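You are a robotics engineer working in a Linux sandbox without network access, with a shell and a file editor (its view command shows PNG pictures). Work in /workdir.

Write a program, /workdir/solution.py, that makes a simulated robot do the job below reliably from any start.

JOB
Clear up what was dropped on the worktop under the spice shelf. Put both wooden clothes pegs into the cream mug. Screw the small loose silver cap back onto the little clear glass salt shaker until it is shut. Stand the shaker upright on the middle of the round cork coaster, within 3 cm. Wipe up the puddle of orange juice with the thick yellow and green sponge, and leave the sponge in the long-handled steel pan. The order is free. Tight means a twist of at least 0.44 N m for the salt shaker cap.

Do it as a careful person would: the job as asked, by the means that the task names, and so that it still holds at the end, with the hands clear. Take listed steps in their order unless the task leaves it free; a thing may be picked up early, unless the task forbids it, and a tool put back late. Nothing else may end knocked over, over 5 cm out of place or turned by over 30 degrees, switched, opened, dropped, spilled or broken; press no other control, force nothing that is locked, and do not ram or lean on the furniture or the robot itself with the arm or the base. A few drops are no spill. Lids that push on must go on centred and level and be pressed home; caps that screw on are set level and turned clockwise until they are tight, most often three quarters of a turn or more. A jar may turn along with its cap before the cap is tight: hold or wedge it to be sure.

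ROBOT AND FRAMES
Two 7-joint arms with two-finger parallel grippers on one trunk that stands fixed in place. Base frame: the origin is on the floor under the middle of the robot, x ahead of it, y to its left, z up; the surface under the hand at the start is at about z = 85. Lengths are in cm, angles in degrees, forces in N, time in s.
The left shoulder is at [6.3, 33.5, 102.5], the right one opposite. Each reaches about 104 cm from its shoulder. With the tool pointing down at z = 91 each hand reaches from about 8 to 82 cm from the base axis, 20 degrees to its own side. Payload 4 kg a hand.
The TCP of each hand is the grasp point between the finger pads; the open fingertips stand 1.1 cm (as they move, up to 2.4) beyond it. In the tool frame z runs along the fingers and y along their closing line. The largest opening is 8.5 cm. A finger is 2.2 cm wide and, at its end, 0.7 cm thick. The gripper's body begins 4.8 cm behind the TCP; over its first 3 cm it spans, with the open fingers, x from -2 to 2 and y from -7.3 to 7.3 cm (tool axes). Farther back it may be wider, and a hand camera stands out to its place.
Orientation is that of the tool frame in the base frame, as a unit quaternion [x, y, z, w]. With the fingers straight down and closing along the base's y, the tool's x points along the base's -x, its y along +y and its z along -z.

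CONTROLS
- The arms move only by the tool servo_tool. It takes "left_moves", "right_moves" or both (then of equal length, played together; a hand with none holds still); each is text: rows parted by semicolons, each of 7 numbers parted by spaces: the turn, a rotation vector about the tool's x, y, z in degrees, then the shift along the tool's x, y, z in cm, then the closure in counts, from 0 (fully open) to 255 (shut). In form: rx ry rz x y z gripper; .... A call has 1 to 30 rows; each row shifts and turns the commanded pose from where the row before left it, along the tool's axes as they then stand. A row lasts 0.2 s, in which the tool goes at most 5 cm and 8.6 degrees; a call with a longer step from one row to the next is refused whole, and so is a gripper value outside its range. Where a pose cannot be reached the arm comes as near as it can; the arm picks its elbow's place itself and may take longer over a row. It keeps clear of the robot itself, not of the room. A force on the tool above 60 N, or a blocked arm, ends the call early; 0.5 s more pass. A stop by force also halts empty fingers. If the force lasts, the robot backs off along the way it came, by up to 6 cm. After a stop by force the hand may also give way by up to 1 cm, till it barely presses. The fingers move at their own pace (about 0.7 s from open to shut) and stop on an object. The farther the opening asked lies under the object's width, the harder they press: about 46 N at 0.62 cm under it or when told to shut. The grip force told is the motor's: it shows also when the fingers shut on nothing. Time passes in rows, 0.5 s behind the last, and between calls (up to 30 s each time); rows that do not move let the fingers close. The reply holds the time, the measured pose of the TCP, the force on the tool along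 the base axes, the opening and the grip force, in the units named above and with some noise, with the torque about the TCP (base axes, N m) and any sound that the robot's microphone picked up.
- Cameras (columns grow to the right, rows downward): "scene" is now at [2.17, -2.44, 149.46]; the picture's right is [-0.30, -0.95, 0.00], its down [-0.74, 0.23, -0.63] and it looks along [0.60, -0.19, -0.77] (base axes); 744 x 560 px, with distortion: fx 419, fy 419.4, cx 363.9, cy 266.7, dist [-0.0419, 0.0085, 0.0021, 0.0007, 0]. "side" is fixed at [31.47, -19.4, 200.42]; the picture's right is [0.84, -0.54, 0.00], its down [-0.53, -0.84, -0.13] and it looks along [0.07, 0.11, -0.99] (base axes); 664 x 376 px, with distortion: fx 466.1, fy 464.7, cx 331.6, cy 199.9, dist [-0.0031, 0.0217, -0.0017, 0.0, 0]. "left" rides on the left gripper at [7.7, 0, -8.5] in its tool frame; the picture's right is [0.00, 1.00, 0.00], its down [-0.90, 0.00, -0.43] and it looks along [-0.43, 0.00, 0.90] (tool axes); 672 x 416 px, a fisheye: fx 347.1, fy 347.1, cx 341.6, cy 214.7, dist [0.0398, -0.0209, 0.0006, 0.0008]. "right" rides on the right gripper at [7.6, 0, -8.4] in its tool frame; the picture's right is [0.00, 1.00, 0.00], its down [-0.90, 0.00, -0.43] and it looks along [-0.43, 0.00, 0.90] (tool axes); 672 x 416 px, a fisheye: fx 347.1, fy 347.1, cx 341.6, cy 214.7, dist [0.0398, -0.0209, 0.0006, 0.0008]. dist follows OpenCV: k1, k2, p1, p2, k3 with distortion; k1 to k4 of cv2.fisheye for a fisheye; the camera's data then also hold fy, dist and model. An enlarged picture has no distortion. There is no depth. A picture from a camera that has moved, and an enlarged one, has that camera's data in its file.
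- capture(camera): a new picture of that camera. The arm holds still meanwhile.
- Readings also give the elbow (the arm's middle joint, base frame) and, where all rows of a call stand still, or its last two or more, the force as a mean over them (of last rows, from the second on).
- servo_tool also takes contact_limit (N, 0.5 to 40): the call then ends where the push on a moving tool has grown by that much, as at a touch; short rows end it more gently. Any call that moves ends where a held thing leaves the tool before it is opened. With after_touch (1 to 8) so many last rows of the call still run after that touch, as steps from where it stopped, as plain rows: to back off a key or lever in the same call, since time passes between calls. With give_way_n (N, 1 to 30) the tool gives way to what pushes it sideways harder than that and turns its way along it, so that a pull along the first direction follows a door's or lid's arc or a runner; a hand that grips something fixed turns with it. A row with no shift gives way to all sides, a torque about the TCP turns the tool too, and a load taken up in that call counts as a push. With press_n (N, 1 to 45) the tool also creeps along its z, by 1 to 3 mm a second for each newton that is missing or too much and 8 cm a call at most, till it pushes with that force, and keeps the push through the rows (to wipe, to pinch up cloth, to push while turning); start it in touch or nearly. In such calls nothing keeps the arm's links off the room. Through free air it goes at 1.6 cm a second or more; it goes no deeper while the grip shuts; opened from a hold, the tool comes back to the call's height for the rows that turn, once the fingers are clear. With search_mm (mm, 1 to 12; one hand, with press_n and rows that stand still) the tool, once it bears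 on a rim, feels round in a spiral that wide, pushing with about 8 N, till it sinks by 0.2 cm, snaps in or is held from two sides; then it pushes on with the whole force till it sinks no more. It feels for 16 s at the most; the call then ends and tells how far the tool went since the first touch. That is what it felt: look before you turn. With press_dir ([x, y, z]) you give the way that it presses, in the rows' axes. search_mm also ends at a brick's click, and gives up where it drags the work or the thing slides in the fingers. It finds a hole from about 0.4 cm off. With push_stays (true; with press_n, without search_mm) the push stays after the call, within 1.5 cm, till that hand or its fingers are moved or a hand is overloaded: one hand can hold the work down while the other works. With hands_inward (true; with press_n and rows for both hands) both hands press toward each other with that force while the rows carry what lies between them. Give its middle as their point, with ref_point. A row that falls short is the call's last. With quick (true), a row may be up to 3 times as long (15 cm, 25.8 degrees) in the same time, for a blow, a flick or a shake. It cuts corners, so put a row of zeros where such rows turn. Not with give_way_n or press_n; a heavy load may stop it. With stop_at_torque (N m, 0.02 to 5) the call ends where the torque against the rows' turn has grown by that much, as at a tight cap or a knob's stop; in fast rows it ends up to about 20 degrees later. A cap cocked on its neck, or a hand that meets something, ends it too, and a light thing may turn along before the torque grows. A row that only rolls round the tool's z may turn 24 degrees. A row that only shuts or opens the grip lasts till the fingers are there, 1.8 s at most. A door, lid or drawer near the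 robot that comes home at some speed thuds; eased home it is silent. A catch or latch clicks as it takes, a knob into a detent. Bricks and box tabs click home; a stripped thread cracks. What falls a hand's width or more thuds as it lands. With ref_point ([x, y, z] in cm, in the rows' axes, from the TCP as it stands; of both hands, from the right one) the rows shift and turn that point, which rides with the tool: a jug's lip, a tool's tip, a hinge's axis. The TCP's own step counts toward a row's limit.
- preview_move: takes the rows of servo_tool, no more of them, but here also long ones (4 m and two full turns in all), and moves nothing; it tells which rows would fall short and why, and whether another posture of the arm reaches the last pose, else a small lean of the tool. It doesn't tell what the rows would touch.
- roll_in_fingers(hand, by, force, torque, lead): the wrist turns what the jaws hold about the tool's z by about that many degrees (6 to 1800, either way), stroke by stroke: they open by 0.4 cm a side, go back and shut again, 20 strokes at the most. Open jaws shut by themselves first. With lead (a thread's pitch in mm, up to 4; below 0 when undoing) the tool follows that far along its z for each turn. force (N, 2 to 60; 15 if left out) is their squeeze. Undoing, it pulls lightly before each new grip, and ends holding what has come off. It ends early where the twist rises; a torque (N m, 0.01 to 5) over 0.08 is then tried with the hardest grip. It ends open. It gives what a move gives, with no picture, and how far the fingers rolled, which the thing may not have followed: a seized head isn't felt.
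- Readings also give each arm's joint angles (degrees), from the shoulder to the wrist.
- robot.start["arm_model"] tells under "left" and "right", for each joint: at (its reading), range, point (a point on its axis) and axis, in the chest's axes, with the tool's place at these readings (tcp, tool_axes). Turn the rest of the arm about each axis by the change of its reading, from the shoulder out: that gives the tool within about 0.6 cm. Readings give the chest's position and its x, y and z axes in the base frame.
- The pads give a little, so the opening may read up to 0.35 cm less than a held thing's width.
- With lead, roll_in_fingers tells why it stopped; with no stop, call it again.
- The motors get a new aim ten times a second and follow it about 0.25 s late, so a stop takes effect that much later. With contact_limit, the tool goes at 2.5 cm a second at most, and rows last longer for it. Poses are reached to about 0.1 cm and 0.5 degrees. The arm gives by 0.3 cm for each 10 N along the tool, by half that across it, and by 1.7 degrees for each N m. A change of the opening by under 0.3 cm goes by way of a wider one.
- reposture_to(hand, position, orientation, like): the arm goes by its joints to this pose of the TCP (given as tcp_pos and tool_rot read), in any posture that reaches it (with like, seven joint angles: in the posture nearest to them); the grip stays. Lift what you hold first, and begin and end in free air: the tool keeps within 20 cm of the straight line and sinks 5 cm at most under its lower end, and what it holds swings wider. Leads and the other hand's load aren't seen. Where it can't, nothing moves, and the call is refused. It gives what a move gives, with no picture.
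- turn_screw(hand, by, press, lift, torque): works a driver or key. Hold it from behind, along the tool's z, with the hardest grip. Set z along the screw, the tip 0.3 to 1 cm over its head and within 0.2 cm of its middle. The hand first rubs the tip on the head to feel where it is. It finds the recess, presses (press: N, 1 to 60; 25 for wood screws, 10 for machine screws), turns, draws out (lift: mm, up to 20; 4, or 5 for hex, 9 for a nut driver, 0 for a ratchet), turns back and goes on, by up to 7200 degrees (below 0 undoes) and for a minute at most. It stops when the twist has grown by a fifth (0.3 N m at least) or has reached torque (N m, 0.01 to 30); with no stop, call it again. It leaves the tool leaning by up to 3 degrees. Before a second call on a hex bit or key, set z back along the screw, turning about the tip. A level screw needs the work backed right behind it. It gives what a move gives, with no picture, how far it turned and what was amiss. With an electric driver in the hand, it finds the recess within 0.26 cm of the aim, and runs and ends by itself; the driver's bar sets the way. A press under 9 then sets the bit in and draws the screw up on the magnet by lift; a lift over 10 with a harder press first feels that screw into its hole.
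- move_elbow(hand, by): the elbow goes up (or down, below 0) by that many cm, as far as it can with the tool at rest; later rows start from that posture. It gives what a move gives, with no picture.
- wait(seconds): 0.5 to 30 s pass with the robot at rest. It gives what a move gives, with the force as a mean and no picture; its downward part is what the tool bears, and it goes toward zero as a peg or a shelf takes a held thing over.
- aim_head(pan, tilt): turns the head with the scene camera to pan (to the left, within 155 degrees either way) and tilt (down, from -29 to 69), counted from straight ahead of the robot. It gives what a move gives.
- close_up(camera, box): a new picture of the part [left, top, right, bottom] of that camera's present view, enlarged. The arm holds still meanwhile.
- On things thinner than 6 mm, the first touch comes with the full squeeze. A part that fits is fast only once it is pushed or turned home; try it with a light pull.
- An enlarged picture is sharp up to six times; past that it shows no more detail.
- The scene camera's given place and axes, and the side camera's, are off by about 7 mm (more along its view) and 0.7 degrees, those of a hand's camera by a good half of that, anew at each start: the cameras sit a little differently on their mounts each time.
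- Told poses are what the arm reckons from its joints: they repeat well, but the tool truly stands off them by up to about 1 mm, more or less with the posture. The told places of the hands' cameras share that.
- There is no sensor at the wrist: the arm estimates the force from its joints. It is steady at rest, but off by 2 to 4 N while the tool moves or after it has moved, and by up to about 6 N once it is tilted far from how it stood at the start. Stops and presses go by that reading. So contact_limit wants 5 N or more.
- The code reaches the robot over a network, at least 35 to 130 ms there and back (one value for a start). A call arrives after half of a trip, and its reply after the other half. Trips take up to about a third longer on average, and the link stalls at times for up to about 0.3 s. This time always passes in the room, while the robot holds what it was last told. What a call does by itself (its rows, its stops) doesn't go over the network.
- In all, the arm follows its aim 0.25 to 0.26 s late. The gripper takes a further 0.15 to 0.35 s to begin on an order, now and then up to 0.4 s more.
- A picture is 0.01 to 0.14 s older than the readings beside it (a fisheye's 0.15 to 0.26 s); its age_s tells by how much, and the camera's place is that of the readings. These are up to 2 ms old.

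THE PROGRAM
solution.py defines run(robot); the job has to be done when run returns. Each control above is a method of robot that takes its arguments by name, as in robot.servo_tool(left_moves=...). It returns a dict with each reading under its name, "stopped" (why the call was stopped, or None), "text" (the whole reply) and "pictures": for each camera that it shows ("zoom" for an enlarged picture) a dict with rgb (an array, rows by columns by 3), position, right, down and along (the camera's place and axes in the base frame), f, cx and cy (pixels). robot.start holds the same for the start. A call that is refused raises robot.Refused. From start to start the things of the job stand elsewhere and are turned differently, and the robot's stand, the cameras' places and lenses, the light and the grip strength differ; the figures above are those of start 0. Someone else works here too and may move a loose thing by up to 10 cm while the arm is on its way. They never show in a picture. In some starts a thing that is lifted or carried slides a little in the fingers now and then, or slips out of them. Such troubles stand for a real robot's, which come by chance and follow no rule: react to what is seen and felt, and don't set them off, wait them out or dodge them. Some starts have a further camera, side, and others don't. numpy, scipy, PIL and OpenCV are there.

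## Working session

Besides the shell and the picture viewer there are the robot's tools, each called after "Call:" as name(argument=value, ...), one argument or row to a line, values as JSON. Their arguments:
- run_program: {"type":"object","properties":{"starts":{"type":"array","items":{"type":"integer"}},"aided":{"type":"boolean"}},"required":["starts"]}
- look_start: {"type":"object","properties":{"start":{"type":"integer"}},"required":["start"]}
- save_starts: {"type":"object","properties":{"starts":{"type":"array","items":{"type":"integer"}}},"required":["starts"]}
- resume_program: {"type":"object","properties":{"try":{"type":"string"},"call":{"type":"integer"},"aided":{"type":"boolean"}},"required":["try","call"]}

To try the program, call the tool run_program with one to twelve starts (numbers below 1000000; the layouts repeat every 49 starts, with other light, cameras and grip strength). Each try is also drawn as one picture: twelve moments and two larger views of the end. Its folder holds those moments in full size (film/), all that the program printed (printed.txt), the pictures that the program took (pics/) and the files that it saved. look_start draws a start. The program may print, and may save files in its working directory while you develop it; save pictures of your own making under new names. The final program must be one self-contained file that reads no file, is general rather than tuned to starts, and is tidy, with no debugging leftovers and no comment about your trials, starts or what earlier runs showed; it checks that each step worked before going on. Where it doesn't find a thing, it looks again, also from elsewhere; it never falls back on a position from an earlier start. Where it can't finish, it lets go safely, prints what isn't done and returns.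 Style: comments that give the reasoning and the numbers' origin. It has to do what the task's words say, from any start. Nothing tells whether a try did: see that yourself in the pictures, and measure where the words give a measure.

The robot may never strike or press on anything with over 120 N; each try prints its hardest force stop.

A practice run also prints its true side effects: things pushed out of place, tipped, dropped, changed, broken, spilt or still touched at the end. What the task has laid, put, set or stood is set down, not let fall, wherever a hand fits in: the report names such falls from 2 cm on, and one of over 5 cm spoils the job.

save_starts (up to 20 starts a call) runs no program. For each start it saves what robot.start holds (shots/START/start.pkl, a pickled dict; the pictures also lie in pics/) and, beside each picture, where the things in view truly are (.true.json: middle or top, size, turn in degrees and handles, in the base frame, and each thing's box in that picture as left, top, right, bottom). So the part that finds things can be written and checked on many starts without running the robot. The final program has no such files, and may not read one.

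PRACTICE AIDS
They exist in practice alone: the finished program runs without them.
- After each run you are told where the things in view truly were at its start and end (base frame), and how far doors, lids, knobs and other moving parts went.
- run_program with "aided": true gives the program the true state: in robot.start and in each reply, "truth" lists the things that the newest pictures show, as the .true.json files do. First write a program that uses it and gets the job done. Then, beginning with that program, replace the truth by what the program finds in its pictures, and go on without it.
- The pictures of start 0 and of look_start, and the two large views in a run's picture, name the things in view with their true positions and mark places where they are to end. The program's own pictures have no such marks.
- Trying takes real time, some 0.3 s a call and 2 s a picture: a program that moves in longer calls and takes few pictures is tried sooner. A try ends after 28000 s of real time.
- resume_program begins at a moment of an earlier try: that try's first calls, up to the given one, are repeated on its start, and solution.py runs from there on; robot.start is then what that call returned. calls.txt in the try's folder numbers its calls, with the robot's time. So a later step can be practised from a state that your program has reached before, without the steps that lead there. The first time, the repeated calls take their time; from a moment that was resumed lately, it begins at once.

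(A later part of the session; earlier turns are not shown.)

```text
[85] 129 s: put the peg 2 into the mug.
[108] 186 s: wipe up the juice and leave the sponge in the pan.
[144] 266 s: screw the cap onto the shaker.
[215] 424 s: stand the shaker on the coaster.
[272] All done.

start 63: the program ran to its end; ended at 9640 s after 7050 calls; force stops 0; side effects: salt shaker cap on the floor; picture: runs/047_start63/film.png
truly, at the start (base frame, cm): clothes peg middle [46.1, -4.2, 85.5], turned -43.0 degrees; mug middle [58.1, 19.4, 89.7], turned -61.0 degrees; clothes peg middle [38.0, -3.8, 85.5], turned -98.0 degrees; salt shaker middle [28.6, -0.5, 88.9], turned -7.0 degrees; coaster top [38.5, -46.6, 85.6], turned 23.0 degrees; sponge middle [31.8, -16.7, 86.6]; milk pan middle [56.6, -29.5, 89.9], turned 96.0 degrees; salt shaker cap middle [34.2, 5.0, 85.7], turned -90.0 degrees; scouring pad middle [32.2, 18.0, 85.5], turned -2.0 degrees; clothes peg leg middle [38.5, -4.6, 85.5], turned to -0.0 degrees (shut 0.0, open 11.0); clothes peg leg middle [47.0, -4.2, 85.5], turned to -0.0 degrees (shut 0.0, open 11.0); coaster middle [38.5, -46.6, 85.3], turned 23.0 degrees; lid middle [72.7, -19.0, 105.1], turned -90.0 degrees; spice jar middle [68.7, -21.0, 137.2], turned -90.0 degrees; spice jar middle [69.7, -30.0, 137.2], turned -50.0 degrees; long life milk carton middle [72.7, -19.0, 95.1], turned -90.0 degrees
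truly, at the end (base frame, cm): clothes peg middle [58.0, 20.9, 89.1], turned 27.0 degrees; mug middle [58.8, 19.8, 89.7], turned -61.0 degrees; clothes peg middle [59.4, 21.6, 89.1], turned 36.0 degrees; salt shaker middle [28.7, -0.6, 88.9], turned -6.0 degrees; coaster top [38.5, -46.6, 85.6], turned 23.0 degrees; sponge middle [56.8, -37.1, 87.1]; milk pan middle [56.6, -29.5, 89.9], turned 96.0 degrees; coaster middle [38.5, -46.6, 85.3], turned 23.0 degrees; tap spout middle [70.0, 56.3, 112.2], turned to 0.0 degrees (shut 0.0, open 60.0); clothes peg leg middle [58.0, 21.6, 89.8], turned to -0.0 degrees (shut 0.0, open 11.0); clothes peg leg middle [59.2, 21.6, 90.0], turned to -0.0 degrees (shut 0.0, open 11.0); lid middle [72.7, -19.0, 105.1], turned -90.0 degrees; scouring pad middle [32.2, 18.0, 85.5], turned -2.0 degrees; long life milk carton middle [72.7, -19.0, 95.1], turned -90.0 degrees; spice bottle middle [69.7, 28.0, 139.0], turned -110.0 degrees; tap lever middle [77.8, 50.3, 92.2], turned to 0.0 degrees (shut 0.0, open 40.0)
truly, parts that move: clothes peg leg turns from 0 (shut) to 11 (open) degrees: -0 at the start, -0 to -0 on the way, -0 at the end; clothes peg leg turns from 0 (shut) to 11 (open) degrees: -0 at the start, -0 to -0 on the way, -0 at the end; tap spout turns from 0 (shut) to 60 (open) degrees: 0 at the start, 0 to 0 on the way, 0 at the end; tap lever turns from 0 (shut) to 40 (open) degrees: 0 at the start, 0 to 0 on the way, 0 at the end; clothes peg leg turns from 0 (shut) to 11 (open) degrees: -0 at the start, -0 to -0 on the way, -0 at the end; sink unit cupboard drawer slides from 0 (shut) to 475 (open) mm: 0 at the start, 0 to 0 on the way, 0 at the end; clothes peg leg turns from 0 (shut) to 11 (open) degrees: -0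 at the start, -0 to -0 on the way, -0 at the end; clothes peg leg turns from 0 (shut) to 11 (open) degrees: -0 at the start, -0 to -0 on the way, -0 at the end
[70] 83 s: put the peg 1 into the mug.
[99] 140 s: put the peg 2 into the mug.
[124] 201 s: wipe up the juice and leave the sponge in the pan.
[165] 273 s: screw the cap onto the shaker.
[214] Trouble: the cap is not between the fingers.
[1369] 1860 s: screw the cap onto the shaker.
[1369] Trouble: the shaker has not been found.
[2512] 3319 s: screw the cap onto the shaker.
[2512] Trouble: the shaker has not been found.
[3643] 4846 s: screw the cap onto the shaker.
[3643] Trouble: the shaker has not been found.
[4784] 6446 s: screw the cap onto the shaker.
[4784] Trouble: the shaker has not been found.
[5897] 7985 s: stand the shaker on the coaster.
[5897] Trouble: the shaker has not been found.
[7051] 9640 s: stand the shaker on the coaster.
[7051] Trouble: the shaker has not been found.

start 64: the program ran to its end; ended at 523 s after 275 calls; force stops 0; side effects: none; picture: runs/047_start64/film.png
truly, at the start (base frame, cm): clothes peg middle [45.9, 12.7, 85.5], turned 19.0 degrees; mug middle [57.9, 29.2, 89.7], turned 7.0 degrees; clothes peg middle [37.9, -18.4, 85.5], turned -151.0 degrees; salt shaker middle [47.0, 1.0, 88.9], turned -102.0 degrees; coaster top [31.9, -28.8, 85.6], turned -3.0 degrees; sponge middle [35.2, -5.2, 86.6]; milk pan middle [55.8, -23.0, 89.9], turned -98.0 degrees; salt shaker cap middle [31.8, 15.0, 85.7], turned -90.0 degrees; spice jar middle [68.7, -11.0, 137.2], turned -90.0 degrees; clothes peg leg middle [37.6, -19.3, 85.5], turned to -0.0 degrees (shut 0.0, open 11.0); clothes peg leg middle [46.3, 13.5, 85.5], turned to -0.0 degrees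 (shut 0.0, open 11.0); spice jar middle [69.7, -20.0, 137.2], turned -50.0 degrees; lid middle [70.3, -9.0, 105.1], turned -90.0 degrees; spice bottle middle [69.7, 8.0, 139.0], turned -74.0 degrees; scouring pad middle [29.8, 28.0, 85.5], turned -2.0 degrees; spice bottle middle [70.9, 15.5, 139.0], turned -83.0 degrees
truly, at the end (base frame, cm): clothes peg middle [56.3, 28.8, 87.9], turned 44.0 degrees; mug middle [57.9, 29.2, 89.7], turned 7.0 degrees; clothes peg middle [54.8, 28.5, 88.6], turned -73.0 degrees; salt shaker middle [31.9, -28.8, 89.5], turned -127.0 degrees; coaster top [31.9, -28.8, 85.6], turned -3.0 degrees; sponge middle [57.0, -15.6, 87.1]; milk pan middle [55.8, -23.0, 89.9], turned -98.0 degrees; salt shaker cap middle [31.9, -28.8, 93.1], turned -135.0 degrees; coaster middle [31.9, -28.8, 85.3], turned -3.0 degrees; clothes peg leg middle [55.3, 28.4, 89.4], turned to -0.0 degrees (shut 0.0, open 11.0); clothes peg leg middle [56.4, 29.7, 88.3], turned to -0.0 degrees (shut 0.0, open 11.0); scouring pad middle [29.8, 28.0, 85.5], turned -2.0 degrees; tap spout middle [70.0, 66.3, 112.2], turned to 0.0 degrees (shut 0.0, open 60.0); lid middle [70.3, -9.0, 105.1], turned -90.0 degrees; spice bottle middle [69.7, 38.0, 139.0], turned -110.0 degrees; spice bottle middle [70.9, 30.5, 139.0], turned -101.0 degrees
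truly, parts that move: clothes peg leg turns from 0 (shut) to 11 (open) degrees: -0 at the start, -0 to -0 on the way, -0 at the end; clothes peg leg turns from 0 (shut) to 11 (open) degrees: -0 at the start, -0 to -0 on the way, -0 at the end; tap spout turns from 0 (shut) to 60 (open) degrees: 0 at the start, 0 to 0 on the way, 0 at the end; sink unit cupboard drawer slides from 0 (shut) to 475 (open) mm: 0 at the start, 0 to 0 on the way, 0 at the end; clothes peg leg turns from 0 (shut) to 11 (open) degrees: -0 at the start, -0 to -0 on the way, -0 at the end; clothes peg leg turns from 0 (shut) to 11 (open) degrees: -0 at the start, -0 to -0 on the way, -0 at the end; clothes peg leg turns from 0 (shut) to 11 (open) degrees: -0 at the start, -0 to -0 on the way, -0 at the end; clothes peg leg turns from 0 (shut) to 11 (open) degrees: -0 at the start, -0 to -0 on the way, -0 at the end
[52] 70 s: put the peg 1 into the mug.
[75] 129 s: put the peg 2 into the mug.
[99] 188 s: wipe up the juice and leave the sponge in the pan.
[137] 273 s: screw the cap onto the shaker.
[220] 455 s: stand the shaker on the coaster.
[276] All done.

start 75: the program ran to its end; ended at 553 s after 299 calls; force stops 0; side effects: none; picture: runs/047_start75/film.png
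truly, at the start (base frame, cm): clothes peg middle [47.7, 5.6, 85.5], turned -105.0 degrees; mug middle [53.8, 17.6, 89.7], turned -159.0 degrees; clothes peg middle [57.6, -18.6, 85.5], turned -91.0 degrees; salt shaker middle [57.6, -9.2, 88.9], turned -154.0 degrees; coaster top [40.8, -27.1, 85.6], turned -160.0 degrees; sponge middle [35.4, -12.1, 86.6]; milk pan middle [72.8, -43.2, 89.9], turned -129.0 degrees; salt shaker cap middle [39.0, 7.7, 85.7], turned -90.0 degrees; coaster middle [40.8, -27.1, 85.3], turned -160.0 degrees; scouring pad middle [37.0, 20.7, 85.5], turned -2.0 degrees; clothes peg leg middle [48.1, 4.7, 85.5], turned to -0.0 degrees (shut 0.0, open 11.0); clothes peg leg middle [58.2, -19.3, 85.5], turned to -0.0 degrees (shut 0.0, open 11.0); spice jar middle [68.7, -16.0, 137.2], turned -90.0 degrees; spice jar middle [69.7, -25.0, 137.2], turned -50.0 degrees; lid middle [77.5, -16.3, 105.1], turned -90.0 degrees; jar lid middle [68.7, -16.0, 141.4], turned -90.0 degrees
truly, at the end (base frame, cm): clothes peg middle [56.9, 18.9, 89.0], turned 35.0 degrees; mug middle [54.2, 17.7, 89.7], turned -157.0 degrees; clothes peg middle [55.8, 18.2, 89.0], turned 28.0 degrees; salt shaker middle [40.9, -27.0, 89.5], turned -159.0 degrees; coaster top [40.8, -27.1, 85.6], turned -160.0 degrees; sponge middle [77.7, -38.0, 87.1]; milk pan middle [72.8, -43.2, 89.9], turned -129.0 degrees; salt shaker cap middle [40.9, -27.0, 93.1], turned -61.0 degrees; coaster middle [40.8, -27.1, 85.3], turned -160.0 degrees; tap spout middle [70.0, 61.3, 112.2], turned to 0.0 degrees (shut 0.0, open 60.0); scouring pad middle [37.0, 20.7, 85.5], turned -2.0 degrees; clothes peg leg middle [56.9, 19.6, 89.6], turned to -0.0 degrees (shut 0.0, open 11.0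); clothes peg leg middle [55.8, 18.9, 89.6], turned to -0.0 degrees (shut 0.0, open 11.0); spice jar middle [69.7, -25.0, 137.2], turned -50.0 degrees; spice bottle middle [69.7, 33.0, 139.0], turned -110.0 degrees; tea tin middle [71.7, -39.0, 139.6], turned -82.0 degrees
truly, parts that move: clothes peg leg turns from 0 (shut) to 11 (open) degrees: -0 at the start, -0 to -0 on the way, -0 at the end; clothes peg leg turns from 0 (shut) to 11 (open) degrees: -0 at the start, -0 to -0 on the way, -0 at the end; tap spout turns from 0 (shut) to 60 (open) degrees: 0 at the start, 0 to 0 on the way, 0 at the end; clothes peg leg turns from 0 (shut) to 11 (open) degrees: -0 at the start, -0 to -0 on the way, -0 at the end; tap lever turns from 0 (shut) to 40 (open) degrees: 0 at the start, 0 to 0 on the way, 0 at the end; sink unit cupboard drawer slides from 0 (shut) to 475 (open) mm: 0 at the start, 0 to 0 on the way, 0 at the end; clothes peg leg turns from 0 (shut) to 11 (open) degrees: -0 at the start, -0 to -0 on the way, -0 at the end; clothes peg leg turns from 0 (shut) to 11 (open) degrees: -0 at the start, -0 to -0 on the way, -0 at the end
[53] 69 s: put the peg 1 into the mug.
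[86] 131 s: put the peg 2 into the mug.
[108] 179 s: wipe up the juice and leave the sponge in the pan.
[147] 263 s: screw the cap onto the shaker.
[245] 492 s: stand the shaker on the coaster.
[300] All done.

start 58: the program ran to its end; ended at 475 s after 258 calls; force stops 0; side effects: none; picture: runs/047_start58/film.png
truly, at the start (base frame, cm): clothes peg middle [31.8, -0.5, 85.5], turned -80.0 degrees; mug middle [56.3, 24.5, 89.7], turned 7.0 degrees; clothes peg middle [34.3, -8.8, 85.5], turned -118.0 degrees; salt shaker middle [41.3, -6.0, 88.9], turned -23.0 degrees; coaster top [30.8, -44.2, 85.6], turned 70.0 degrees; sponge middle [37.6, -22.5, 86.6]; milk pan middle [63.0, -33.9, 89.9], turned -80.0 degrees; salt shaker cap middle [39.0, 1.6, 85.7], turned -90.0 degrees; clothes peg leg middle [32.5, -1.1, 85.5], turned to -0.0 degrees (shut 0.0, open 11.0); scouring pad middle [37.0, 14.6, 85.5], turned -2.0 degrees; clothes peg leg middle [34.5, -9.7, 85.5], turned to -0.0 degrees (shut 0.0, open 11.0); coaster middle [30.8, -44.2, 85.3], turned 70.0 degrees; spice jar middle [68.7, -21.0, 137.2], turned -90.0 degrees; spice jar middle [69.7, -30.0, 137.2], turned -50.0 degrees; spice bottle middle [69.7, 13.0, 139.0], turned -92.0 degrees; spice bottle middle [69.7, -2.0, 139.0], turned -74.0 degrees
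truly, at the end (base frame, cm): clothes peg middle [54.7, 24.1, 87.9], turned 46.0 degrees; mug middle [56.3, 24.5, 89.7], turned 7.0 degrees; clothes peg middle [53.5, 23.5, 88.9], turned -53.0 degrees; salt shaker middle [30.9, -44.3, 89.5], turned -23.0 degrees; coaster top [30.8, -44.2, 85.6], turned 70.0 degrees; sponge middle [62.1, -26.4, 87.1]; milk pan middle [63.0, -33.9, 89.9], turned -80.0 degrees; salt shaker cap middle [30.9, -44.3, 93.1], turned 1.0 degrees; tap spout middle [70.0, 56.3, 112.2], turned to 0.0 degrees (shut 0.0, open 60.0); coaster middle [30.8, -44.2, 85.3], turned 70.0 degrees; clothes peg leg middle [54.2, 23.6, 89.6], turned to -0.0 degrees (shut 0.0, open 11.0); clothes peg leg middle [54.7, 25.0, 88.3], turned to -0.0 degrees (shut 0.0, open 11.0); spice jar middle [69.7, -30.0, 137.2], turned -50.0 degrees; scouring pad middle [37.0, 14.6, 85.5], turned -2.0 degrees; spice jar middle [68.7, -21.0, 137.2], turned -90.0 degrees; lid middle [77.5, -22.4, 105.1], turned -90.0 degrees
truly, parts that move: clothes peg leg turns from 0 (shut) to 11 (open) degrees: -0 at the start, -0 to -0 on the way, -0 at the end; clothes peg leg turns from 0 (shut) to 11 (open) degrees: -0 at the start, -0 to -0 on the way, -0 at the end; tap spout turns from 0 (shut) to 60 (open) degrees: 0 at the start, 0 to 0 on the way, 0 at the end; clothes peg leg turns from 0 (shut) to 11 (open) degrees: -0 at the start, -0 to -0 on the way, -0 at the end; sink unit cupboard drawer slides from 0 (shut) to 475 (open) mm: 0 at the start, 0 to 0 on the way, 0 at the end; tap lever turns from 0 (shut) to 40 (open) degrees: 0 at the start, 0 to 0 on the way, 0 at the end; clothes peg leg turns from 0 (shut) to 11 (open) degrees: -0 at the start, -0 to -0 on the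 way, -0 at the end; clothes peg leg turns from 0 (shut) to 11 (open) degrees: -0 at the start, -0 to -0 on the way, -0 at the end
[48] 72 s: put the peg 1 into the mug.
[71] 128 s: put the peg 2 into the mug.
[93] 180 s: wipe up the juice and leave the sponge in the pan.
[129] 254 s: screw the cap onto the shaker.
[200] 403 s: stand the shaker on the coaster.
[259] All done.

start 61: the program ran to its end; ended at 622 s after 352 calls; force stops 0; side effects: none; picture: runs/047_start61/film.png
truly, at the start (base frame, cm): clothes peg middle [58.7, 14.5, 85.5], turned 62.0 degrees; mug middle [47.3, 1.6, 89.7], turned -132.0 degrees; clothes peg middle [25.5, -27.7, 85.5], turned 131.0 degrees; salt shaker middle [26.1, -18.0, 88.9], turned -87.0 degrees; coaster top [51.3, -18.2, 85.6], turned -39.0 degrees; sponge middle [40.0, -36.7, 86.6]; milk pan middle [62.4, -44.1, 89.9], turned -45.0 degrees; spice bottle middle [69.7, -2.0, 139.0], turned -74.0 degrees; spice bottle middle [70.9, 5.5, 139.0], turned -83.0 degrees; spice bottle middle [69.7, 13.0, 139.0], turned -92.0 degrees; spice bottle middle [70.9, -9.5, 139.0], turned -65.0 degrees; lid middle [77.5, 10.0, 111.7], turned -90.0 degrees; lid middle [69.7, -2.0, 143.4], turned -74.0 degrees; lid middle [70.9, 5.5, 143.4], turned -83.0 degrees; lid middle [69.7, 13.0, 143.4], turned -92.0 degrees; spice bottle middle [70.9, 20.5, 139.0], turned -101.0 degrees
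truly, at the end (base frame, cm): clothes peg middle [48.2, 3.5, 89.0], turned 27.0 degrees; mug middle [47.4, 1.6, 89.7], turned -133.0 degrees; clothes peg middle [49.3, 2.9, 88.7], turned 154.0 degrees; salt shaker middle [51.3, -18.2, 89.5], turned -98.0 degrees; coaster top [51.3, -18.2, 85.6], turned -39.0 degrees; sponge middle [57.2, -38.9, 87.1]; milk pan middle [62.4, -44.1, 89.9], turned -45.0 degrees; salt shaker cap middle [51.3, -18.2, 93.1], turned -69.0 degrees; tap spout middle [70.0, 56.3, 112.2], turned to 0.0 degrees (shut 0.0, open 60.0); coaster middle [51.3, -18.2, 85.3], turned -39.0 degrees; lid middle [70.9, -19.0, 105.1], turned -90.0 degrees; spice jar middle [69.7, -30.0, 137.2], turned -50.0 degrees; scouring pad middle [30.4, 18.0, 85.5], turned -2.0 degrees; long life milk carton middle [70.9, -19.0, 95.1], turned -90.0 degrees; spice jar middle [68.7, -21.0, 137.2], turned -90.0 degrees; jar lid middle [69.7, -30.0, 141.4], turned -50.0 degrees
truly, parts that move: tap spout turns from 0 (shut) to 60 (open) degrees: 0 at the start, 0 to 0 on the way, 0 at the end; clothes peg leg turns from 0 (shut) to 11 (open) degrees: -0 at the start, -0 to -0 on the way, -0 at the end; clothes peg leg turns from 0 (shut) to 11 (open) degrees: -0 at the start, -0 to -0 on the way, -0 at the end; clothes peg leg turns from 0 (shut) to 11 (open) degrees: -0 at the start, -0 to -0 on the way, -0 at the end; tap lever turns from 0 (shut) to 40 (open) degrees: 0 at the start, 0 to 0 on the way, 0 at the end; sink unit cupboard drawer slides from 0 (shut) to 475 (open) mm: 0 at the start, 0 to 0 on the way, 0 at the end; clothes peg leg turns from 0 (shut) to 11 (open) degrees: -0 at the start, -0 to -0 on the way, -0 at the end; clothes peg leg turns from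 0 (shut) to 11 (open) degrees: 11 at the start, 11 to 11 on the way, 11 at the end
[62] 93 s: put the peg 1 into the mug.
[69] Trouble: the peg 1 is not in the left hand.
[114] 178 s: put the peg 2 into the mug.
[136] 229 s: wipe up the juice and leave the sponge in the pan.
[171] 294 s: screw the cap onto the shaker.
[263] 480 s: stand the shaker on the coaster.
[283] 513 s: put the peg 1 into the mug.
[353] All done.
```

```bash
cd /workdir; wc src/*; cat src/85_job.py
```

```text
    12    118    619 src/00_head.py
    86    370   2985 src/10_geometry.py
   157   1078   8134 src/20_arm.py
   162    884   7714 src/30_view.py
    56    349   2859 src/40_room.py
    77    558   4343 src/45_calibrate.py
   308   1940  16626 src/50_motion.py
   213   1536  11325 src/60_things.py
   129    939   6914 src/65_glass.py
   354   2381  20183 src/70_eyes.py
   332   1996  16450 src/80_hands.py
   422   2502  22179 src/85_job.py
  2308  14651 120331 total


# ---------------------------------------------------------------------------
# The job
# ---------------------------------------------------------------------------

MUG_FLOOR = TABLE + 0.7
TIGHT = 0.44                     # N m, from the task
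SEATED = TABLE + 7.05 + CAP_GRIP  # the TCP's height when the cap has sunk 0.75 cm over the neck, onto its thread
OFF_CAP = 6.0                    # an opening at which no finger brushes the cap and turns it back
TILT = 10                        # degrees, which dips the cap's edge 0.3 cm


def hooking(xy, yaw, side, offset, height, tilt=0.0, twist=0.0):
    """The pose that holds the middle of the cap's opening at a height, off the shaker's
    axis towards one finger's side, and with the edge on that side dipped."""
    across = side * heading(yaw + 90)
    return placed(np.r_[0, 0, 0, -tilt * across, yaw + twist], [0, 0, CAP_GRIP], np.r_[xy + offset * across, height])


class Job:
    ATTEMPTS = 5  # for each step

    def __init__(self, robot):
        self.motion = Motion(robot)
        self.eyes = Eyes(self.motion)
        self.hands = Hands(self.motion, self.eyes)
        self.failures = Counter()  # by step
        self.pegs_in_mug = 0
        self.turned, self.tight = 0.0, False  # the cap

    # -- the pegs ----------------------------------------------------------

    def into_mug(self, hold):
        """Ways to lower a peg into the mug: as upright and as deep as the hand allows."""
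        mug, load = self.eyes.thing("mug"), hold.load[:, :3]
        middle, tip = load.mean(0), load[np.argmax(np.linalg.norm(load, axis=1))]
        # The lean that would hang the peg straight down; its sign tells the camera's side.
        upright = -bearing([tip[2] - middle[2], tip[0] - middle[0]])
        rows = []
        for yaw, tilt in itertools.product(TURNS, (0, 15, 30, 45)):
            pose = make_pose(mug.xy, 0, yaw, upright - np.sign(upright) * tilt)
            axes = axes_of(pose)
            for aside, fall in itertools.product((0, -0.8, 0.8), (1.0, 1.8, 3.0, 4.4)):
                place = np.r_[mug.xy + aside * heading(yaw) - (axes @ middle)[:2], MUG_FLOOR + fall + 0.5 - (axes @ tip)[2]]
                rows.append((np.r_[place, pose[3:]], mug.top + 1.8 - MUG_FLOOR - fall, 2 * fall + tilt / 30 + abs(aside) / 2))
        poses, rises, costs = options(rows)
        hovers = poses + np.outer(rises, np.r_[UP, 0, 0, 0])
        return poses, hovers, poses + np.outer(0.7 * rises, np.r_[UP, 0, 0, 0]), costs

    def put_peg_away(self, name):
        """A peg that can't be taken by its end where it lies is first brought into the open."""
        self.eyes.thing("mug")
        take = partial(self.hands.pick, name, self.hands.onward(self.into_mug, ()))
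        try:
            hand = take()
        except NoWay:
            places = self.eyes.free_places(self.eyes.things[name])
            if not places:
                raise
            self.hands.move(name, places[0], SKEW_GRIP)
            hand = take()
        # The second peg may come to rest on the first, a little higher up.
        self.hands.drop(hand, self.into_mug, (), "mug", 3.5)
        self.pegs_in_mug += 1

    # -- the juice and the sponge ------------------------------------------

    def into_pan(self, hold):
        """Ways to lay the sponge in the pan: as low as the open fingers' knuckles clear its rim.
        Far under the shelf the hand must lean more over the rim than it can inside the pan."""
        pan, middle, rows = self.eyes.thing("pan"), hold.load[:, :3].mean(0), []
        for gap, ahead, tip in itertools.product((0.4, 0.9, 1.4, 1.9), (0, 1), (0, 12)):
            for pose in hold.level(pan.xy, PAN_FLOOR + gap, TURNS):
                way = heading(bearing(pose[3:5]))
                hover = placed(pose + np.r_[0, 0, 0, tip * way, 0], middle, np.r_[pan.xy + ahead * way, pan.top + 3.1 + tip / 12])
                rows.append((shifted(pose, *ahead * way), hover, shifted(hover, z=-1.5), 4 * gap + ahead + tip / 6))
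        return options(rows)

    def plan_wipe(self, hand, hold, after=None, earlier=None):
        """A round of two strokes over the wet places, with the sponge's broad side
        ahead.  The sponge's middle goes past the juice's edge where there is room."""
        rounds, costs = [], []
        for turn, (past, cost) in itertools.product(TURNS, ((1.5, 0), (0, 2), (-1.5, 4))):
            frame = np.array([heading(hold.solid.yaw + turn), heading(hold.solid.yaw + turn + 90)])
            spread = self.eyes.juice @ frame.T
            centre, half = (spread.max(0) + spread.min(0)) / 2, np.ptp(spread, axis=0) / 2
            lane, stroke = np.clip(half[0] - 2.5, 0.5, 3.5), max(half[1] + past, 2.0)
            corners = (centre + [(-lane, -stroke), (-lane, stroke), (lane, stroke), (lane, -stroke)]) @ frame
            rounds.append([hold.level(xy, TABLE, np.array([turn]))[0] for xy in corners])
            costs.append(cost)
        rounds = np.array(rounds).transpose(1, 0, 2)
        above = shifted(rounds[0], z=4.0)
        legs = [Leg(poses, hold.width, hold.load, ("worktop",), ("sponge",), 0.6) for poses in (above, *rounds, rounds[0], above)]
        return self.motion.plan(hand, legs, np.array(costs, float), after, earlier)

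    def wipe(self, hand):
        """Wipes until the pictures show the place dry, and then it is dry."""
        hold = self.hands.holds[hand]
        for _ in range(5):
            plan = self.plan_wipe(hand, hold)
            if plan is None:
                raise Trouble("there is no way to wipe the juice")
            plan = self.hands.approach(plan, lambda earlier: self.plan_wipe(hand, hold, earlier=earlier), None)
            push = self.hands.bear_down(hand, plan.poses[1])
            for _ in range(3):
                self.hands.rub(hand, plan.poses[2:-1], push, 1.5)
            self.hands.carry(hand, plan.poses[-1], 1.5)
            self.look_for_juice(hand)
            if not len(self.eyes.juice):
                return
        raise Trouble("the juice is still there after wiping")

    def look_for_juice(self, hand):
        """Takes the sponge aside until the head or the hand's camera sees all of the wiped place."""
        hold, puddle = self.hands.holds[hand], self.eyes.puddle
        here = self.motion.pose(hand)
        poses = [hold.level(puddle + distance * heading(here[5] + angle), TABLE + 6, np.array([here[5] - hold.pose[5]]))[0]
                 for distance in (10, 13) for angle in (180, 135, -135, 90, -90)]
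        self.motion.travel(hand, poses, np.tile([0, 1, 1, 3, 3], 2))
        self.hands.keep_hold(hand)
        scene = self.eyes.look("scene")
        self.eyes.find_juice([self.eyes.look(hand), self.eyes.zoom(scene, np.r_[puddle, TABLE], 16)])

    def wipe_up(self):
        def onward(plan, hold):
            wiping = self.plan_wipe(plan.hand, hold, plan) if len(self.eyes.juice) else replace(plan, cost=0)
            return wiping.cost + self.hands.onward(self.into_pan, ())(wiping, hold) if wiping else np.inf

        if self.eyes.puddle is None:
            raise Trouble("the juice has not been found")
        self.eyes.thing("pan")
        hand = self.hands.pick("sponge", onward)
        if len(self.eyes.juice):
            self.wipe(hand)
        hold = self.hands.holds[hand]
        plan = self.hands.drop(hand, self.into_pan, (), "pan", 2.0)
        sponge = replace(hold.solid, yaw=hold.solid.yaw + plan.poses[1][5] - hold.pose[5])
        self.eyes.things["sponge"] = sponge.at(self.eyes.things["pan"].xy, PAN_FLOOR)

    # -- the shaker --------------------------------------------------------

    def plan_holder(self, hand, xy, costs, other=None, earlier=None):
        """The hand that holds the shaker comes almost level, with the pads' tips past
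        its axis, which keeps that hand's camera out of the upper hand's way."""
        poses = np.array([placed(make_pose(xy, 0, yaw, lean), [0, 0, 1.0], np.r_[xy, TABLE + height])
                          for yaw in TURNS for lean, height in ((75, 3.3), (80, 3.7))])
        legs = [Leg(shifted(backed(poses, 6.0), z=1.0), 7.0, None, (), ("cap",), other=other),
                Leg(poses, 7.0, None, ("shaker",), ("cap",), other=other)]
        return self.motion.plan(hand, legs, costs, earlier=earlier)

    def plan_turner(self, hand, xy, load, holder=None, after=None, earlier=None):
        """The upper hand waits over the shaker, tilts the cap both ways on its neck,
        makes a stroke and leaves, all beside the holding arm's spheres."""
        strokes = np.repeat([90, 60, 40], len(TURNS))
        middles = np.array([make_pose(xy, SEATED, yaw) for yaw in np.tile(TURNS, 3)])
        half = np.outer(strokes / 2, [0, 0, 0, 0, 0, 1])
        wait = Leg(shifted(middles, z=4.5), 3.6, load, ("worktop",), ("cap",))
        tilts = [np.array([hooking(xy, pose[5], side, -0.45, SHAPES["shaker"].top, TILT) for pose in middles]) for side in (1, -1)]
        work = [(poses, 3.6) for poses in tilts] + [(poses, OFF_CAP) for poses in (middles + half, middles - half, wait.poses)]
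        legs = [wait, replace(wait, other=holder, margin=1.0)]
        legs += [Leg(poses, opening, None, ("shaker",), ("cap",), other=holder) for poses, opening in work]
        return self.motion.plan(hand, legs, (90 - strokes) / 20, after, earlier)

    def plan_capping(self, hand, xy, load, after=None, earlier=None):
        """The plans of the upper hand and of the holder, or None twice."""
        holder, costs = other_hand(hand), np.tile([0.0, 0.5], len(TURNS))
        for _ in range(8):
            holding = self.plan_holder(holder, xy, costs, NO_LOAD)
            if holding is None:
                break
            plan = self.plan_turner(hand, xy, load, self.motion.body(holder, holding.joints, 3.7), after, earlier)
            if plan:
                return replace(plan, cost=plan.cost + holding.cost), holding
            costs[holding.option] = np.inf
        return None, None

    def make_room_for_capping(self):
        """Returns the hands that could turn the cap.  Under the shelf or between other
        things two hands can't work; the shaker is then first stood somewhere better, as it is if it lies."""
        things, shaker = self.eyes.things, self.eyes.thing("shaker")
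        try:
            for xy in [shaker.xy] + self.eyes.free_places(shaker):
                things["shaker"] = (SHUT if lying(shaker) else shaker).at(xy, shaker.bottom)
                plans = [plan for plan, _ in (self.plan_capping(hand, xy, NO_LOAD) for hand in HANDS) if plan]
                if plans:
                    break
            else:
                raise NoWay("there is no room to work on the shaker with both hands")
        finally:
            things["shaker"] = shaker
        if xy is not shaker.xy or lying(shaker):
            self.hands.move("shaker", xy)
        return [plan.hand for plan in sorted(plans, key=lambda plan: plan.cost)]

    def close_shaker(self):
        """One hand brings the cap over the shaker, the other takes hold of the glass,
        and the first sets the cap on and turns it."""
        eyes, hands, motion = self.eyes, self.hands, self.motion

        def onward(plan, hold):
            rest, _ = self.plan_capping(plan.hand, eyes.thing("shaker").xy, hold.load, after=plan)
            return rest.cost if rest else np.inf

        def replan(earlier=None):
            nonlocal holding
            plan, holding = self.plan_capping(hand, eyes.thing("shaker").xy, motion.load[hand], earlier=earlier)
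            return plan

        uppers = self.make_room_for_capping()
        hand = uppers[0] if eyes.capped else hands.pick("cap", onward, uppers)
        holder, holding = other_hand(hand), None
        if eyes.capped:
            motion.set_fingers(hand, OFF_CAP)
        plan = replan()
        if plan is None:
            raise Trouble("the hands find no way to the shaker")
        plan = hands.approach(plan, replan, "shaker")
        holding = self.take_hold_of_shaker(holder, holding)
        xy = eyes.things["shaker"].xy
        plan = self.plan_turner(hand, xy, motion.load[hand], earlier=plan)
        if plan is None:
            raise Trouble("the upper hand finds no way past the holding one")
        wait, *_, start, end, _ = plan.poses
        hands.carry(hand, plan.route)
        if eyes.capped:
            hands.feel_to(hand, np.r_[xy, SEATED, wait[3:]], 0.5)
        else:
            self.seat_cap(hand, xy, wait[5])
        start[:3] = motion.pose(hand)[:3]
        self.tighten(hand, start, start[5] - end[5])
        hands.carry(hand, wait, 1.5)
        motion.set_fingers(holder, 7.0)
        hands.carry(holder, holding.poses[0], 1.5)
        eyes.park(holder)

    def take_hold_of_shaker(self, hand, intended):
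        """Grips the glass from the side, if possible in the intended way, and notes
        where it then stands: the fingers push it onto their middle plane."""
        motion, eyes = self.motion, self.eyes
        costs = 2 * np.abs(wrap(np.repeat(TURNS, 2) - intended.poses[1][5]) / 15) ** 2

        def replan(_=None):
            return self.plan_holder(hand, eyes.things["shaker"].xy, costs, earlier=intended)

        plan = replan()
        if plan is None:
            raise Trouble("the holding hand finds no way to the shaker")
        motion.set_fingers(hand, 7.0)
        plan = self.hands.approach(plan, replan, "shaker")
        self.hands.feel_to(hand, plan.poses[1], 0.5)
        low, high = GRIPS["shaker"].held
        if not low < motion.set_fingers(hand, 0) < high:
            raise Trouble("the shaker is not between the fingers")
        shaker, (position, axes) = eyes.things["shaker"], motion.tool(hand)
        shaker.xy = shaker.xy + axes[:2, 1] * ((position[:2] - shaker.xy) @ axes[:2, 1])
        return plan

    def seat_cap(self, hand, xy, yaw):
        """The cap has 0.3 mm of play on the neck, less than can be seen.  So it is put on
        as one does it blind: tilted, with its low edge beside the neck, drawn across until
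        that edge catches, and levelled with a wiggle.  Once it sinks, a push takes it onto
        the thread."""
        motion, hands = self.motion, self.hands
        # The lip's height as this grip feels it, with the cap set down well off the middle.
        hands.carry(hand, hooking(xy, yaw, 1, 0.6, SHAPES["shaker"].top + 0.6), 1.0)
        motion.servo(hand, np.zeros((12, 6)), press_n=5)
        lip = max(motion.pose(hand)[2] - CAP_GRIP, SHAPES["shaker"].top - 0.15)
        # One try catches the neck from 0.25 cm off; the later ones start further aside.
        for aside, side in itertools.product((0, 0.25, -0.25, 0.5, -0.5), (1, -1)):
            at = partial(hooking, xy + aside * heading(yaw), yaw, side)
            marks = [at(0.55, lip + 0.1, TILT), at(-0.45, lip + 0.1, TILT), at(-0.45, lip + 0.1, 0, -8),
                     at(-0.3, lip + 0.1, 0, 8), at(-0.15, lip + 0.1, 0, -8)]
            hands.carry(hand, [shifted(motion.pose(hand), z=0.8), at(0.55, lip + 0.8, TILT), marks[0]], 0.4)
            motion.trace(hand, np.vstack([np.linspace(a, b, rows + 1)[1:] for a, b, rows
                                          in zip(marks, marks[1:], (10, 12, 4, 4))]), press_n=4.5)
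            hands.keep_hold(hand)
            # On the lip it sinks by nothing, in the neck's mouth by 0.3 and onto the thread by 0.7.
            if motion.pose(hand)[2] < lip + CAP_GRIP - 0.17 and self.push_cap(hand, lip + CAP_GRIP - 0.55):
                hands.forget(hand)
                self.eyes.capped, self.eyes.things["shaker"].top = True, SHUT.top
                return
        hands.carry(hand, shifted(motion.pose(hand), z=4.0), 0.5)
        raise Trouble("the cap does not go onto the neck")

    def push_cap(self, hand, height):
        """Pushes harder and harder, then eases off; whether the TCP got below a height."""
        for force in (12, 18, 24):
            self.motion.servo(hand, np.zeros((8, 6)), press_n=force)
            sunk = self.motion.pose(hand)[2] < height
            if sunk:
                break
        self.motion.servo(hand, np.zeros((4, 6)), press_n=3)
        return sunk

    def turn_cap(self, hand, start, angle, limit):
        """Grips the cap anew and turns it clockwise; whether the twist grew to the limit."""
        motion, (low, high) = self.motion, GRIPS["cap"].held
        motion.set_fingers(hand, OFF_CAP)
        self.hands.carry(hand, start)
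        if not low < motion.set_fingers(hand, 0) < high:
            raise Trouble("the cap is not between the fingers")
        count = int(np.ceil(angle / 4))
        stopped = motion.servo(hand, [[0, 0, angle / count, 0, 0, 0]] * count, stop_at_torque=limit)
        self.turned += start[5] - motion.pose(hand)[5]
        if stopped and "torque grew" not in stopped:
            raise Trouble(f"the {hand} hand was stopped: {stopped}")
        return bool(stopped)

    def tighten(self, hand, start, stroke):
        """Turns stroke by stroke until the twist rises, then up to one and a half times
        what the task asks.  Weak fingers slip before that; they must then show, from a
        fresh grip, that the cap holds the twist asked for."""
        turn = partial(self.turn_cap, hand, start)
        for _ in range(int(640 / stroke)):  # the thread has about three quarters of a turn
            if not turn(stroke, 0.9 * TIGHT):
                continue
            if self.turned < 150:  # too early: the cap has wedged above its thread
                self.push_cap(hand, 0.0)
            elif turn(28, 1.5 * TIGHT) or turn(28, 1.1 * TIGHT):
                self.tight = True
                self.motion.set_fingers(hand, OFF_CAP)
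                return
        self.push_cap(hand, 0.0)
        raise Trouble("the cap turns without getting tight")

    def stand_shaker(self):
        def ways(hold):
            coaster = self.eyes.thing("coaster")
            return Hands.standing(coaster.xy, coaster.top, hold)

        self.eyes.thing("coaster")
        hand = self.hands.pick("shaker", self.hands.onward(ways, FLAT))
        shaker = self.hands.holds[hand].solid
        self.hands.drop(hand, ways, FLAT, "coaster", LIFT)
        coaster = self.eyes.things["coaster"]
        self.eyes.things["shaker"] = shaker.at(coaster.xy, coaster.top)

    # -- the whole ---------------------------------------------------------

    def open_steps(self):
        """What is still to do, as {words: action}.  Small things go first, to make room."""
        things, steps = self.eyes.things, {}
        pegs = [name for name in things if kind_of(name) == "peg"]
        for name in pegs or ["peg"] * (self.pegs_in_mug < 2):
            steps[f"put the {name} into the mug"] = partial(self.put_peg_away, name)
        if self.eyes.puddle is None or len(self.eyes.juice) or not self.eyes.sponge_in_pan():
            steps["wipe up the juice and leave the sponge in the pan"] = self.wipe_up
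        shaker, coaster = things.get("shaker"), things.get("coaster")
        capping = "screw the cap onto the shaker"
        if not self.tight:
            steps[capping] = self.close_shaker
        standing = shaker and coaster and not lying(shaker) and np.linalg.norm(shaker.xy - coaster.xy) < 2
        if not standing and (self.tight or self.failures[capping] >= self.ATTEMPTS):
            steps["stand the shaker on the coaster"] = self.stand_shaker
        return steps

    def clear_hands(self):
        """Takes empty hands away, the upper one first, and then puts back what the others hold."""
        hands = self.hands
        empty = sorted(set(HANDS) - set(hands.holds), key=lambda hand: -self.motion.pose(hand)[2])
        for hand in empty:
            hands.back_off(hand)
        for hand in list(hands.holds):
            self.eyes.park(other_hand(hand))
            hands.put_back(hand)

    def withdraw(self):
        """Whatever has gone wrong, the hands end up empty and clear of the things."""
        for hand in sorted(HANDS, key=lambda hand: hand in self.hands.holds):
            actions = [self.hands.lower] * (hand in self.hands.holds) + [self.hands.back_off, self.eyes.park]
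            for action in actions:
                try:
                    action(hand)
                except Trouble as trouble:
                    print(f"Trouble: {trouble}.")

    def look_over(self):
        """Surveys the worktop, and again from elsewhere while a thing is missing that an arm could knock over."""
        self.clear_hands()
        for _ in range(3):
            self.eyes.survey()
            if self.eyes.has_found("mug", "pan", "shaker", *TALL):
                break

    def run(self):
        """Works the steps off, the one that has failed least first, until a fresh
        survey shows nothing left to do.  Returns what is not done."""
        failures, surveyed, disturbed = self.failures, False, True
        while failures["look"] < self.ATTEMPTS:
            step = "look"
            try:
                if disturbed:
                    self.look_over()
                    surveyed, disturbed = True, False
                steps = self.open_steps()
                left = [step for step in steps if failures[step] < self.ATTEMPTS]
                if not left and surveyed:
                    break
                if not left:
                    disturbed = True
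                    continue
                step = min(left, key=lambda step: failures[step])
                print(f"{self.motion.reading['t']:.0f} s: {step}.")
                steps[step]()
                surveyed = False
                step = "look"
                for hand in HANDS:
                    self.eyes.park(hand)
                self.eyes.check()
            except Trouble as trouble:
                print(f"Trouble: {trouble}.")
                failures[step] += 1
                disturbed = not isinstance(trouble, NoWay) or bool(self.hands.holds) or failures[step] % 2 == 0
        else:
            self.withdraw()
        return list(self.open_steps())


def run(robot):
    left = Job(robot).run()
    print("Not done: " + "; ".join(left) + "." if left else "All done.")
```

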